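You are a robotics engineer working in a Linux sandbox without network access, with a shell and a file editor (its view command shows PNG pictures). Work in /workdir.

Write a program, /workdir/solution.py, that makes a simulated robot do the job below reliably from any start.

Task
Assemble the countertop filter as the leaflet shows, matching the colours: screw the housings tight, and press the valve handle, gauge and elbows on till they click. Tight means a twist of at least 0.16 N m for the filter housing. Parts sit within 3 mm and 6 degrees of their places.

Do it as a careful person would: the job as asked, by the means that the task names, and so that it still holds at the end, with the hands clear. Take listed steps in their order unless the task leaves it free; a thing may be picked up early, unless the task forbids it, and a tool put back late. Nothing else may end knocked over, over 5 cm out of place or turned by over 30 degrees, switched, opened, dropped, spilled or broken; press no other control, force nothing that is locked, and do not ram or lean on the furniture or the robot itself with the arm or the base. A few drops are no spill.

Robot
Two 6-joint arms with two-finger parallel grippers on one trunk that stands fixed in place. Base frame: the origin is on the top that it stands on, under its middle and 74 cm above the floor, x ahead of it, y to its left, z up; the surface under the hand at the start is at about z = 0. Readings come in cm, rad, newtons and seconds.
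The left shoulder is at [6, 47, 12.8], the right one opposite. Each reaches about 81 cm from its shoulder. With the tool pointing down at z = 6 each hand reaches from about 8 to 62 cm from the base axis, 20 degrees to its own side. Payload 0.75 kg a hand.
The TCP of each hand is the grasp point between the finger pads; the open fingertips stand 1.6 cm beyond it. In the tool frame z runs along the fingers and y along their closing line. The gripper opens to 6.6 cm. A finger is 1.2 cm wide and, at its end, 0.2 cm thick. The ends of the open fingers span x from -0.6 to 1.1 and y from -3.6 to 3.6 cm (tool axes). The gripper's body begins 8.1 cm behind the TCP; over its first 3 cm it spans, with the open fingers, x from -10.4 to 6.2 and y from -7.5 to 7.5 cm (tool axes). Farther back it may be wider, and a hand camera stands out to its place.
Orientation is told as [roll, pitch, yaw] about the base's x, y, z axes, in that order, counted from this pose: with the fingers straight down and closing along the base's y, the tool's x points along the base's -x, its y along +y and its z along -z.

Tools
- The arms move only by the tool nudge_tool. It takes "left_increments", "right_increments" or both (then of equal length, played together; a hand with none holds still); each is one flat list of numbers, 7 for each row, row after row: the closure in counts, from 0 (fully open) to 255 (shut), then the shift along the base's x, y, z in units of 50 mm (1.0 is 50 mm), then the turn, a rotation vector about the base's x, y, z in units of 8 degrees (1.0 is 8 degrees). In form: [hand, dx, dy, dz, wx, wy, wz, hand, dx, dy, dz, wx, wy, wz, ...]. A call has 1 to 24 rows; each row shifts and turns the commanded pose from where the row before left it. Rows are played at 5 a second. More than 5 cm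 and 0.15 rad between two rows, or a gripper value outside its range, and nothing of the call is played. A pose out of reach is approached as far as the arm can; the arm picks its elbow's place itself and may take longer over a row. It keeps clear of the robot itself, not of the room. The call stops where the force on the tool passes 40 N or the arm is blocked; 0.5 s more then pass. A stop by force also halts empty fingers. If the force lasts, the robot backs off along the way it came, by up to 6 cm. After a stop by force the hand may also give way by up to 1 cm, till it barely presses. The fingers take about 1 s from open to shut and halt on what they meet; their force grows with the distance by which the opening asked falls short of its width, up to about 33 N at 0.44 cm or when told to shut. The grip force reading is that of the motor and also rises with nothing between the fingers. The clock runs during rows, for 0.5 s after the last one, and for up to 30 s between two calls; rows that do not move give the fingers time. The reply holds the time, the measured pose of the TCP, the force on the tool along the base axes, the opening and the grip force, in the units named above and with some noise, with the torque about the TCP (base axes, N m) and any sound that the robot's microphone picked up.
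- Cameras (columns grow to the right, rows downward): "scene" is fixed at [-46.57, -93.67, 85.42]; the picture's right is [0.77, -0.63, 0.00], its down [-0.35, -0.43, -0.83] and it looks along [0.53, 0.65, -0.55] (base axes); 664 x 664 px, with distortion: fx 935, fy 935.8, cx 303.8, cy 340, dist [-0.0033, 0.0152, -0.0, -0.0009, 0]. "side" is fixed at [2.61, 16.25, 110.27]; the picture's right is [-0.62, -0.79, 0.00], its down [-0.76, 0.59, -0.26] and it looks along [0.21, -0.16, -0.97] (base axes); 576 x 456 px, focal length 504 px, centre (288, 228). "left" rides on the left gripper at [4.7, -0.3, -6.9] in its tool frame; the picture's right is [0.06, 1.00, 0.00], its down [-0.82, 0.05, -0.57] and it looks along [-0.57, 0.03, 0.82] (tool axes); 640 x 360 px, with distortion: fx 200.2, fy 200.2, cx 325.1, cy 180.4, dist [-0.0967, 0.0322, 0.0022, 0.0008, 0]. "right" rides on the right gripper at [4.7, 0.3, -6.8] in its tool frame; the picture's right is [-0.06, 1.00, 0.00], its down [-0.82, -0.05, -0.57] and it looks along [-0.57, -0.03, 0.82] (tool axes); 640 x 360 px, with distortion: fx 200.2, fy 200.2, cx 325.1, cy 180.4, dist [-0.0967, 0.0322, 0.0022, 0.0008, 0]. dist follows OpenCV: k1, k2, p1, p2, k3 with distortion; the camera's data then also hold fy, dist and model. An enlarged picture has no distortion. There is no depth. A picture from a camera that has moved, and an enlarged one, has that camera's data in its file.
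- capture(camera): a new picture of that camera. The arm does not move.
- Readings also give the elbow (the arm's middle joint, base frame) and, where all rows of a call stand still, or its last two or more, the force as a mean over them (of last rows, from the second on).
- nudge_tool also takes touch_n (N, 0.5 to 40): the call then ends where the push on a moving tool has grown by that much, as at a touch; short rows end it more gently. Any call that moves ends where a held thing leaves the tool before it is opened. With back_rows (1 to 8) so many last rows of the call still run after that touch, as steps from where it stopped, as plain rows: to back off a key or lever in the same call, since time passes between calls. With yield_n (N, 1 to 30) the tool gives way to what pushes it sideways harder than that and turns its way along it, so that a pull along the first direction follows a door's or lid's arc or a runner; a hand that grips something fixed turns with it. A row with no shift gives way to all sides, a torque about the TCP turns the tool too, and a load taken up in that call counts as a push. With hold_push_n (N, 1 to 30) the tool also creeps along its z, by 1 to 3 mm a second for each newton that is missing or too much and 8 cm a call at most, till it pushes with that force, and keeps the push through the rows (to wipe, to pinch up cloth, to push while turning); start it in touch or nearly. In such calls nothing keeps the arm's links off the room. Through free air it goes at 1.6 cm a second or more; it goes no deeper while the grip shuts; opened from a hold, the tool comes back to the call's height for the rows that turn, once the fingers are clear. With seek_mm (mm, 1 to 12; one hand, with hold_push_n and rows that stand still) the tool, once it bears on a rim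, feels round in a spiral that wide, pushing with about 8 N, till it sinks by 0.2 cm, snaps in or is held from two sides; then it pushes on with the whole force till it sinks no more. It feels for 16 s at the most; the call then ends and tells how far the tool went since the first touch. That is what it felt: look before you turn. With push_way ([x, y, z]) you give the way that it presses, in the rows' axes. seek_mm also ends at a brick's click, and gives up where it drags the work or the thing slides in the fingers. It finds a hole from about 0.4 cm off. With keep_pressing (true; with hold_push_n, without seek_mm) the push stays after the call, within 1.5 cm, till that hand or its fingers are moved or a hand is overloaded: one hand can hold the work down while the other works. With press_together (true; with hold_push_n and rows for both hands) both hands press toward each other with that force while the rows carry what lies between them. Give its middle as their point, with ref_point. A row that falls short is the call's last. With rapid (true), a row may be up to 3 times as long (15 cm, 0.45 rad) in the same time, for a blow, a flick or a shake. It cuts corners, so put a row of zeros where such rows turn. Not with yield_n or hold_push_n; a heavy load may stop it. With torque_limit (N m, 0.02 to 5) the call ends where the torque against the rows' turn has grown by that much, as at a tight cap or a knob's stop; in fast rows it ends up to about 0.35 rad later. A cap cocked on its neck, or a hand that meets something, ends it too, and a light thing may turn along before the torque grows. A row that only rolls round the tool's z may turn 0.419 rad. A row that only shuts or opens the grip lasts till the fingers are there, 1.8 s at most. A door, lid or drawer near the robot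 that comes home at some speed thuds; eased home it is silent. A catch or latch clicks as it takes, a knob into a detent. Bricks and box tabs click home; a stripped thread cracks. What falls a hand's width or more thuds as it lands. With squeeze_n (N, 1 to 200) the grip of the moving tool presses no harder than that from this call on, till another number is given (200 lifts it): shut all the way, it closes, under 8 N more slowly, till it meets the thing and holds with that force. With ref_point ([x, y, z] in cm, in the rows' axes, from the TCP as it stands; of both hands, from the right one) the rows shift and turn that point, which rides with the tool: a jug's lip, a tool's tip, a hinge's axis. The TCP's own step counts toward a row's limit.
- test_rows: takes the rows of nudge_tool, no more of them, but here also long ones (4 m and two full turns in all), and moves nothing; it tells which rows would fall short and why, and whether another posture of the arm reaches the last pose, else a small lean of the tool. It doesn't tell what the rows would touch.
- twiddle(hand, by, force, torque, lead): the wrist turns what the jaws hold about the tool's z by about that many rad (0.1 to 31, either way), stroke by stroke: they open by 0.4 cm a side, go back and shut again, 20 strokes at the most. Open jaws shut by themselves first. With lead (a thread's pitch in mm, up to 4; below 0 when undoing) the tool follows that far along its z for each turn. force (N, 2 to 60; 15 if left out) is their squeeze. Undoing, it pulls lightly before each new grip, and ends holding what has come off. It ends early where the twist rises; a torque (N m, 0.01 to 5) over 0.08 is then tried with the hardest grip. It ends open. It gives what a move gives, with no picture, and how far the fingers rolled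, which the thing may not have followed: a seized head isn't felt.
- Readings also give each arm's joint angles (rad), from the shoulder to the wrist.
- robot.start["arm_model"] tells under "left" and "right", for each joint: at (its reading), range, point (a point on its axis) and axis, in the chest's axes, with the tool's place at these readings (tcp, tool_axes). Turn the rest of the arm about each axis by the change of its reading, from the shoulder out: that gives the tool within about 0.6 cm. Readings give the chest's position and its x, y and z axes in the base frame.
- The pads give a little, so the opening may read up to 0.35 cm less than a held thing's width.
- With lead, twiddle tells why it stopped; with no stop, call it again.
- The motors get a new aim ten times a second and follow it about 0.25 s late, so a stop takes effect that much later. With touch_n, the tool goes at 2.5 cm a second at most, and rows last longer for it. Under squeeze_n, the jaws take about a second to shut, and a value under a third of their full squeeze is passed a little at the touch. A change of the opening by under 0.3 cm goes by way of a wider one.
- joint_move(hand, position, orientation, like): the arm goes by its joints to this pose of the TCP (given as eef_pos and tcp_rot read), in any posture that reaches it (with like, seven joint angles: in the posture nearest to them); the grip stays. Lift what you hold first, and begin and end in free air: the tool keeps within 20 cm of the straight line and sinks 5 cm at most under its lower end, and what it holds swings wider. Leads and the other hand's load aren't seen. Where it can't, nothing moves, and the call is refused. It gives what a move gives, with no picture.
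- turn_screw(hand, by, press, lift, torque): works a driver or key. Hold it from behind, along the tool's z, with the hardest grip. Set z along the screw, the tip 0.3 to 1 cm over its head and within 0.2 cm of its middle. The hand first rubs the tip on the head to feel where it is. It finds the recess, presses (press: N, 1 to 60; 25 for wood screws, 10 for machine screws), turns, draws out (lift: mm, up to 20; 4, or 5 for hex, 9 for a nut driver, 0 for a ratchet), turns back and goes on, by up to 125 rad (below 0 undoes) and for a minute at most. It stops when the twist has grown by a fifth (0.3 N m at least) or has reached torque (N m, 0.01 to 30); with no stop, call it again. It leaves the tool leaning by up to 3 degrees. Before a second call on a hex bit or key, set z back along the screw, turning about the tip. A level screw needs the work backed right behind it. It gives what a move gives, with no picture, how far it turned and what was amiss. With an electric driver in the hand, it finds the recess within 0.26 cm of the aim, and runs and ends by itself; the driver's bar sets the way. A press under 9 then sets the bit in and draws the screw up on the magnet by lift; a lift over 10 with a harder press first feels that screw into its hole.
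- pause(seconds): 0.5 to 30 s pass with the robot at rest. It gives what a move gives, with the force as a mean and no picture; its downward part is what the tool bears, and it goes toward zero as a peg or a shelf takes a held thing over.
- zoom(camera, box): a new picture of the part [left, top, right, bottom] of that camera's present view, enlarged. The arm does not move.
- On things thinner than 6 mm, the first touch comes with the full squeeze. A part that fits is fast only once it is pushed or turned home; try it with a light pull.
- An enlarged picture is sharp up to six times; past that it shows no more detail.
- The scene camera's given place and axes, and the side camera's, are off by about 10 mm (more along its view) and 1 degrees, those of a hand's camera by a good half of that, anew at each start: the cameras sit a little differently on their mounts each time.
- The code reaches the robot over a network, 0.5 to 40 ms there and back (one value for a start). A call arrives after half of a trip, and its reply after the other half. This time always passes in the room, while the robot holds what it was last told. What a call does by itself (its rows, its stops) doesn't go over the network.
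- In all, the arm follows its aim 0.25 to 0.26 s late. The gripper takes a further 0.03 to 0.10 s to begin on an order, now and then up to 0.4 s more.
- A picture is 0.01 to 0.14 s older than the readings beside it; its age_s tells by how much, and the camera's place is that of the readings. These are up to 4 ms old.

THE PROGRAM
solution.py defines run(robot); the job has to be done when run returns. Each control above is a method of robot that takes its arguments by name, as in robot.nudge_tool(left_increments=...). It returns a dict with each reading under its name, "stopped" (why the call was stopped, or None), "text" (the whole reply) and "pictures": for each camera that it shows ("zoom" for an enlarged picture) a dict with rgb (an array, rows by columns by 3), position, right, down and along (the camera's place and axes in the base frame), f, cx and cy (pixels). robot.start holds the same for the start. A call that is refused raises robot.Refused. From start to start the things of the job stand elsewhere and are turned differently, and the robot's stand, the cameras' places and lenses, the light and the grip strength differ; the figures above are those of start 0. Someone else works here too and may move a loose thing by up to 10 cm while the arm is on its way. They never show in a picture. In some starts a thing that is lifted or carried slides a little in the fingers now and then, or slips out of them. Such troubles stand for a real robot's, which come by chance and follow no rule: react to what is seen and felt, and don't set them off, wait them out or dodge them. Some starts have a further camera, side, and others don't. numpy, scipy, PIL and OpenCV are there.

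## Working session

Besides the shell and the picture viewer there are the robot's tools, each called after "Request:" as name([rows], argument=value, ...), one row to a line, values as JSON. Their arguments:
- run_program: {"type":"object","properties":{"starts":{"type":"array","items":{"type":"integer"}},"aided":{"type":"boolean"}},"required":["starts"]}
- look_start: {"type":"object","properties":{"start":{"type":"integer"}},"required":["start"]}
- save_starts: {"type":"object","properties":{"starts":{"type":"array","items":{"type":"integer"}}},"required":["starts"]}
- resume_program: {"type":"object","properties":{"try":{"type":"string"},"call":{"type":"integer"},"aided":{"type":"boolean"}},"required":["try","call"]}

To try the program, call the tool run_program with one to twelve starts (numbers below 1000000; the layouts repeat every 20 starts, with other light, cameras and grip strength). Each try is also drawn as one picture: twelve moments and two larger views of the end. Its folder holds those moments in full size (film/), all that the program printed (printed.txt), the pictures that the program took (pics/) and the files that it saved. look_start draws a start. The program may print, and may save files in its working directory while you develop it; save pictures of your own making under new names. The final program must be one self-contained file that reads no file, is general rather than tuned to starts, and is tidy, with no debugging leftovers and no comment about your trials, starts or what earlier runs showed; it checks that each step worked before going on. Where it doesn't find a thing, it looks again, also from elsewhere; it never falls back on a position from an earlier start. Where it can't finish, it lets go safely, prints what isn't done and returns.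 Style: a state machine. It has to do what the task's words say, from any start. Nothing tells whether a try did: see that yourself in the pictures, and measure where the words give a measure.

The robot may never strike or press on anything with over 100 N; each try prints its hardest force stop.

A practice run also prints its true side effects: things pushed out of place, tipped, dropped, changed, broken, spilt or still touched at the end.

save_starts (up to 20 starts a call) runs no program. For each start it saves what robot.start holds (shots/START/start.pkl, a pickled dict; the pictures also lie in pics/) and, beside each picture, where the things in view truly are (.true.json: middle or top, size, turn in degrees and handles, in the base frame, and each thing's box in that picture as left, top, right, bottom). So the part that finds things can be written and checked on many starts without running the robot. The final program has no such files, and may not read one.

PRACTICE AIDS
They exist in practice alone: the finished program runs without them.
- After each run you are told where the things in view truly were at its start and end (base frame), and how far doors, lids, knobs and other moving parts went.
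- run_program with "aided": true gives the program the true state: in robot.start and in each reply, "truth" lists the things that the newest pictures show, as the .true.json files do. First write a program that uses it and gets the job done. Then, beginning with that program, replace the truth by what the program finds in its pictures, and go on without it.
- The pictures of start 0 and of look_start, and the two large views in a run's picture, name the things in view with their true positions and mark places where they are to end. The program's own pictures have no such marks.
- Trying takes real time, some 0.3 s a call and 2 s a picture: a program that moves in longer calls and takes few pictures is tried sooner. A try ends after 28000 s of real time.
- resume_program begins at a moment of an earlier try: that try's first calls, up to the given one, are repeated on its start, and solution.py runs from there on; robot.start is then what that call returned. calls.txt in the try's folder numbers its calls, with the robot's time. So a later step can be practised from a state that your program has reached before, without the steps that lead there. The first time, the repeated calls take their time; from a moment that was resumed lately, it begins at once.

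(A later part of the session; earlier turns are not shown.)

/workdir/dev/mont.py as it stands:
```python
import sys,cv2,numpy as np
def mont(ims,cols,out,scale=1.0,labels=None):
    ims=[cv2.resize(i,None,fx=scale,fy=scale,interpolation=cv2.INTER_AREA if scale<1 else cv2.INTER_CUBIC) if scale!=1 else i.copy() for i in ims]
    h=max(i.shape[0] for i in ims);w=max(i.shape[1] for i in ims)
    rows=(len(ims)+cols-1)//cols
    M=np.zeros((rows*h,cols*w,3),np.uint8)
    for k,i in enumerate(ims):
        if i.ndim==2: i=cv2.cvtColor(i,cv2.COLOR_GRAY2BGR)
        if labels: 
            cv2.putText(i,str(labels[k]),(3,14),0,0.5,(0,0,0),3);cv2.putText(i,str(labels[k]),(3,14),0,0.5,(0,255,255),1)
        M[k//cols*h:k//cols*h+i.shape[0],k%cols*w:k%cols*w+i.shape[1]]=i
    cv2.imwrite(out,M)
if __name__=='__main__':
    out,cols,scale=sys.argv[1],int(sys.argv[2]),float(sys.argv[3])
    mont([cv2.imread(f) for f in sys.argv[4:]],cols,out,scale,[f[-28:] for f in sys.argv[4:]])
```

Request:
run_program(starts=[0,1,2,3], aided=true)

```text
start 0: the program ran to its end; ended at 41 s after 24 calls; force stops 0; side effects: none; picture: runs/016_start0/film.png
truly, at the start (base frame, cm): filter foot middle [29.8, -2.7, 2.7], turned 177.0 degrees; sediment cartridge middle [28.6, 18.0, 4.5], turned 111.0 degrees; carbon cartridge middle [41.2, 18.5, 4.5], turned -157.0 degrees; ceramic cartridge middle [45.6, 25.9, 4.5], turned 139.0 degrees; filter housing middle [36.7, -17.0, 4.7], turned -104.0 degrees; filter housing middle [27.9, -47.1, 5.1], turned 162.0 degrees; filter housing middle [20.4, -22.2, 4.7], turned 6.0 degrees; valve handle middle [19.1, -14.0, 0.8], turned 7.0 degrees; pressure gauge middle [21.7, 21.1, 1.4], turned 147.0 degrees; red elbow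 middle [45.5, 39.8, 1.6], turned -81.0 degrees; blue elbow middle [16.4, 9.8, 1.6], turned 104.0 degrees; teal parts tray middle [36.3, 23.0, 0.7], turned -90.0 degrees; filter leaflet middle [61.3, -7.7, 13.3], turned -90.0 degrees; beige parts tray middle [32.8, -41.7, 0.6], turned -93.0 degrees
truly, at the end (base frame, cm): filter foot middle [29.8, -2.7, 2.7], turned 177.0 degrees; sediment cartridge middle [28.6, 18.0, 4.5], turned 111.0 degrees; carbon cartridge middle [41.2, 18.5, 4.5], turned -157.0 degrees; ceramic cartridge middle [45.6, 25.9, 4.5], turned 139.0 degrees; filter housing middle [36.7, -17.0, 4.7], turned -104.0 degrees; filter housing middle [27.9, -47.1, 5.1], turned 162.0 degrees; filter housing middle [20.4, -22.2, 4.7], turned 6.0 degrees; valve handle middle [19.1, -14.0, 0.8], turned 7.0 degrees; pressure gauge middle [21.7, 21.1, 1.4], turned 147.0 degrees; red elbow middle [45.5, 39.8, 1.6], turned -81.0 degrees; blue elbow middle [16.4, 9.8, 1.6], turned 104.0 degrees; beige parts tray middle [32.8, -41.7, 0.6], turned -93.0 degrees; teal parts tray middle [36.3, 23.0, 0.7], turned -90.0 degrees; blue checked towel middle [42.7, -69.3, 1.6], its own corners [[29.3, -68.2, 0.1], [33.7, -75.6, 0.5], [56.6, -68.1, 0.3], [46.5, -55.6, 0.1]], 30% lying open; green napkin middle [14.8, -68.6, 1.8], its own corners [[11.7, -67.0, 0.1], [10.7, -79.1, 1.0], [24.3, -68.1, 5.1], [21.8, -60.9, 0.1]], 30% lying open
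left True [ 0.58 -0.28 -1.16] [-15.   1.   6.  15. -13.  -5.] 2.8
left True [ 0.58 -0.28 -1.15] [ -2.  -1.   1.  16. -11.  -3.] 2.1
left True [ 0.58 -0.29 -1.16] [-14.  -5.   5.  18. -12.  -7.] 3.6
left True [ 0.59 -0.29 -1.18] [-15.  -3.   3.  17. -10.  -6.] 3.6
left True [ 0.58 -0.29 -1.16] [ -7. -13.  24.  14. -12.  -6.] 3.7
right True [-0.4  -0.05  0.24] [ 20.   3.  10. -18. -16.   4.] 2.3
right True [-0.4  -0.05  0.24] [  3.  -4.  10. -16. -17.   6.] 2.3
right True [-0.4  -0.06  0.24] [ 16. -15.  22. -20. -13.   3.] 2.7
right True [-0.41 -0.05  0.25] [ 16. -16.  18. -19. -13.   1.] 3.3
right True [-0.41 -0.05  0.25] [  1. -13.  29. -14. -17.  -4.] 2.7

start 1: the program ran to its end; ended at 41 s after 24 calls; force stops 0; side effects: none; picture: runs/016_start1/film.png
truly, at the start (base frame, cm): filter foot middle [32.2, -9.3, 2.7], turned -92.0 degrees; sediment cartridge middle [16.2, 32.8, 4.1], turned 67.0 degrees; carbon cartridge middle [27.1, 39.6, 4.1], turned -82.0 degrees; ceramic cartridge middle [36.5, 9.6, 4.5], turned 82.0 degrees; filter housing middle [17.1, -25.0, 4.7], turned 66.0 degrees; filter housing middle [30.0, -44.9, 5.1], turned -40.0 degrees; filter housing middle [39.2, -43.7, 5.1], turned -92.0 degrees; valve handle middle [16.9, -17.8, 0.8], turned 149.0 degrees; pressure gauge middle [35.7, 26.1, 1.8], turned -19.0 degrees; red elbow middle [13.5, 25.3, 1.6], turned -23.0 degrees; blue elbow middle [39.4, 37.0, 1.6], turned 144.0 degrees; teal parts tray middle [30.5, 19.0, 0.7], turned -90.0 degrees; filter leaflet middle [57.1, -14.4, 13.3], turned -90.0 degrees; beige parts tray middle [29.8, -44.3, 0.6], turned -85.0 degrees
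truly, at the end (base frame, cm): filter foot middle [32.2, -9.3, 2.7], turned -92.0 degrees; sediment cartridge middle [16.2, 32.8, 4.1], turned 67.0 degrees; carbon cartridge middle [27.1, 39.6, 4.1], turned -82.0 degrees; ceramic cartridge middle [36.5, 9.6, 4.5], turned 82.0 degrees; filter housing middle [17.1, -25.0, 4.7], turned 66.0 degrees; filter housing middle [30.0, -44.9, 5.1], turned -40.0 degrees; filter housing middle [39.2, -43.7, 5.1], turned -92.0 degrees; valve handle middle [16.9, -17.8, 0.8], turned 149.0 degrees; pressure gauge middle [35.7, 26.1, 1.8], turned -19.0 degrees; red elbow middle [13.5, 25.3, 1.6], turned -23.0 degrees; blue elbow middle [39.4, 37.0, 1.6], turned 144.0 degrees; beige parts tray middle [29.8, -44.3, 0.6], turned -85.0 degrees; teal parts tray middle [30.5, 19.0, 0.7], turned -90.0 degrees; blue checked towel middle [37.7, -74.3, 1.6], its own corners [[24.2, -73.2, 0.1], [28.7, -80.6, 0.5], [51.6, -73.1, 0.3], [41.4, -60.6, 0.1]], 30% lying open; filter leaflet middle [57.1, -14.4, 13.3], turned -90.0 degrees
left True [-0.33 -0.68 -0.04] [-16.  -1.  17.  16. -17.  -5.] 2.6
left True [-0.33 -0.68 -0.04] [ -6.  -6.  13.  21. -21.  -0.] 2.2
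left True [-0.34 -0.68 -0.03] [-17.  -1.  11.  21. -16.  -8.] 4.1
left True [-0.34 -0.68 -0.04] [-15.  -8.  18.  22. -21.  -2.] 2.7
left True [-0.33 -0.68 -0.05] [-13. -19.  27.  14. -13. -14.] 2.8
right True [-0.04  0.11 -0.98] [ 21.   3.   7. -16. -17.  11.] 2.4
right True [-0.04  0.11 -0.98] [ 11.  -3.   9. -23. -21.   8.] 2.3
right True [-0.04  0.11 -0.97] [ 15. -12.  24. -21. -24.   8.] 3.0
right True [-0.05  0.11 -0.95] [ 13. -17.  23. -19. -20.   2.] 2.5
right True [-0.04  0.11 -0.97] [ 10.  -9.  19. -16. -14.   5.] 2.8

start 2: the program ran to its end; ended at 41 s after 24 calls; force stops 0; side effects: none; picture: runs/016_start2/film.png
truly, at the start (base frame, cm): filter foot middle [31.5, -1.2, 2.7], turned -180.0 degrees; sediment cartridge middle [44.3, 42.4, 4.1], turned -27.0 degrees; carbon cartridge middle [30.4, 24.6, 4.5], turned 105.0 degrees; ceramic cartridge middle [40.2, 17.2, 4.5], turned 21.0 degrees; filter housing middle [35.7, -39.6, 5.1], turned 34.0 degrees; filter housing middle [19.4, -14.6, 4.7], turned 154.0 degrees; filter housing middle [34.9, -21.5, 4.7], turned 104.0 degrees; valve handle middle [41.9, -42.4, 1.2], turned 64.0 degrees; pressure gauge middle [34.5, -13.0, 1.4], turned -69.0 degrees; red elbow middle [21.7, 41.2, 1.6], turned -125.0 degrees; blue elbow middle [18.5, 27.6, 1.6], turned 7.0 degrees; beige parts tray middle [32.8, -39.9, 0.6], turned -97.0 degrees; teal parts tray middle [35.5, 24.0, 0.7], turned -90.0 degrees; filter leaflet middle [62.7, -6.1, 13.3], turned -89.0 degrees
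truly, at the end (base frame, cm): filter foot middle [31.5, -1.2, 2.7], turned -180.0 degrees; sediment cartridge middle [44.3, 42.4, 4.1], turned -27.0 degrees; carbon cartridge middle [30.4, 24.6, 4.5], turned 105.0 degrees; ceramic cartridge middle [40.2, 17.2, 4.5], turned 21.0 degrees; filter housing middle [35.7, -39.6, 5.1], turned 34.0 degrees; filter housing middle [19.4, -14.6, 4.7], turned 154.0 degrees; filter housing middle [34.9, -21.5, 4.7], turned 104.0 degrees; valve handle middle [41.9, -42.4, 1.2], turned 64.0 degrees; pressure gauge middle [34.5, -13.0, 1.4], turned -69.0 degrees; red elbow middle [21.7, 41.2, 1.6], turned -125.0 degrees; blue elbow middle [18.5, 27.6, 1.6], turned 7.0 degrees; beige parts tray middle [32.8, -39.9, 0.6], turned -97.0 degrees; teal parts tray middle [35.5, 24.0, 0.7], turned -90.0 degrees; blue checked towel middle [42.7, -69.3, 1.6], its own corners [[29.2, -68.2, 0.1], [33.7, -75.6, 0.5], [56.6, -68.1, 0.3], [46.4, -55.6, 0.1]], 30% lying open; green napkin middle [14.7, -68.6, 1.8], its own corners [[11.7, -67.0, 0.1], [10.7, -79.1, 1.0], [24.3, -68.1, 5.1], [21.7, -60.9, 0.1]], 30% lying open
left True [ 0.61 -0.12 -0.11] [-23.  -2.  19.  16. -23. -14.] 2.4
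left True [ 0.61 -0.12 -0.11] [ -7.  -8.  20.  20. -21.  -7.] 2.1
left True [ 0.52 -0.21  0.17] [-13. -12.  33.  18. -23.  -4.] 3.1
left True [ 0.96  0.23 -1.3 ] [-11. -16.  21.  20. -17.  -2.] 3.0
left True [ 0.61 -0.12 -0.11] [-10. -10.  25.  16. -19.  -3.] 2.7
right True [ 0.42 -0.05 -0.59] [ 10.  -0.   4. -10.  -5.   2.] 2.4
right True [ 0.42 -0.05 -0.6 ] [ -4.  -0.   4. -11. -11.   2.] 2.4
right True [ 0.42 -0.05 -0.6 ] [ 14. -10.   1. -13.  -1.   2.] 3.5
right True [ 0.42 -0.05 -0.59] [ 18.  -6.   5. -13.  -5.   7.] 2.5
right True [ 0.42 -0.05 -0.59] [  1. -16.  24. -11. -11.   6.] 2.7

start 3: the program ran to its end; ended at 42 s after 24 calls; force stops 0; side effects: none; picture: runs/016_start3/film.png
truly, at the start (base frame, cm): filter foot middle [37.4, -5.4, 2.7], turned -79.0 degrees; sediment cartridge middle [30.2, 28.2, 4.5], turned -157.0 degrees; carbon cartridge middle [17.2, 10.5, 4.1], turned 0.0 degrees; ceramic cartridge middle [19.0, 29.0, 4.1], turned 119.0 degrees; filter housing middle [19.0, -19.1, 4.7], turned -73.0 degrees; filter housing middle [31.8, -44.9, 5.1], turned 176.0 degrees; filter housing middle [34.5, -37.4, 5.1], turned -97.0 degrees; valve handle middle [14.1, -33.9, 0.8], turned 35.0 degrees; pressure gauge middle [23.3, 39.6, 1.4], turned 36.0 degrees; red elbow middle [23.9, 19.3, 2.0], turned 168.0 degrees; blue elbow middle [48.1, 20.7, 2.0], turned 86.0 degrees; teal parts tray middle [35.5, 24.0, 0.7], turned -90.0 degrees; filter leaflet middle [61.5, -17.6, 13.3], turned -89.0 degrees; beige parts tray middle [35.5, -37.0, 0.6], turned -90.0 degrees
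truly, at the end (base frame, cm): filter foot middle [37.4, -5.4, 2.7], turned -79.0 degrees; sediment cartridge middle [30.2, 28.2, 4.5], turned -157.0 degrees; carbon cartridge middle [17.2, 10.5, 4.1], turned 0.0 degrees; ceramic cartridge middle [19.0, 29.0, 4.1], turned 119.0 degrees; filter housing middle [19.0, -19.1, 4.7], turned -73.0 degrees; filter housing middle [31.8, -44.9, 5.1], turned 176.0 degrees; filter housing middle [34.5, -37.4, 5.1], turned -97.0 degrees; valve handle middle [14.1, -33.9, 0.8], turned 35.0 degrees; pressure gauge middle [23.3, 39.6, 1.4], turned 36.0 degrees; red elbow middle [23.9, 19.3, 2.0], turned 168.0 degrees; blue elbow middle [48.1, 20.7, 2.0], turned 86.0 degrees; beige parts tray middle [35.5, -37.0, 0.6], turned -90.0 degrees; teal parts tray middle [35.5, 24.0, 0.7], turned -90.0 degrees; blue checked towel middle [42.7, -69.3, 1.6], its own corners [[29.3, -68.2, 0.1], [33.7, -75.6, 0.5], [56.6, -68.1, 0.3], [46.5, -55.6, 0.1]], 30% lying open; filter leaflet middle [61.5, -17.6, 13.3], turned -89.0 degrees; green napkin middle [14.8, -68.6, 1.8], its own corners [[11.7, -67.0, 0.1], [10.7, -79.1, 1.0], [24.3, -68.1, 5.1], [21.8, -60.9, 0.1]], 30% lying open
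left True [-0.26 -0.13  0.27] [-14.  -1.  11.  13. -11.  -6.] 2.3
left True [-0.26 -0.13  0.26] [ -2.  -9.  15.  18. -22.  -6.] 2.1
left True [-0.26 -0.14  0.26] [-13. -20.  29.  17. -22.  -5.] 3.6
left True [-0.26 -0.14  0.25] [-12. -23.  29.  14. -16.  -7.] 3.2
left True [-0.26 -0.14  0.26] [ -1. -20.  29.  12. -11.  -0.] 2.8
right True [ 0.26  0.3  -0.7 ] [ 15.   1.   9. -16. -12.   2.] 2.3
right True [ 0.26  0.3  -0.7 ] [  3. -12.  25. -18. -25.   4.] 2.9
right True [ 0.26  0.3  -0.7 ] [ 10. -19.  25. -16. -17.   0.] 3.0
right True [ 0.26  0.31 -0.69] [ 16. -27.  37. -22. -22.   2.] 2.7
right True [ 0.26  0.31 -0.7 ] [  4. -19.  31. -14. -14.   3.] 3.3
```

```bash
cd /workdir && python3 dev/mont.py v/a.png 3 0.95 $(ls runs/016_start2/pics/*_left.png runs/016_start2/pics/*_right.png)
```

```text
(no output)
```

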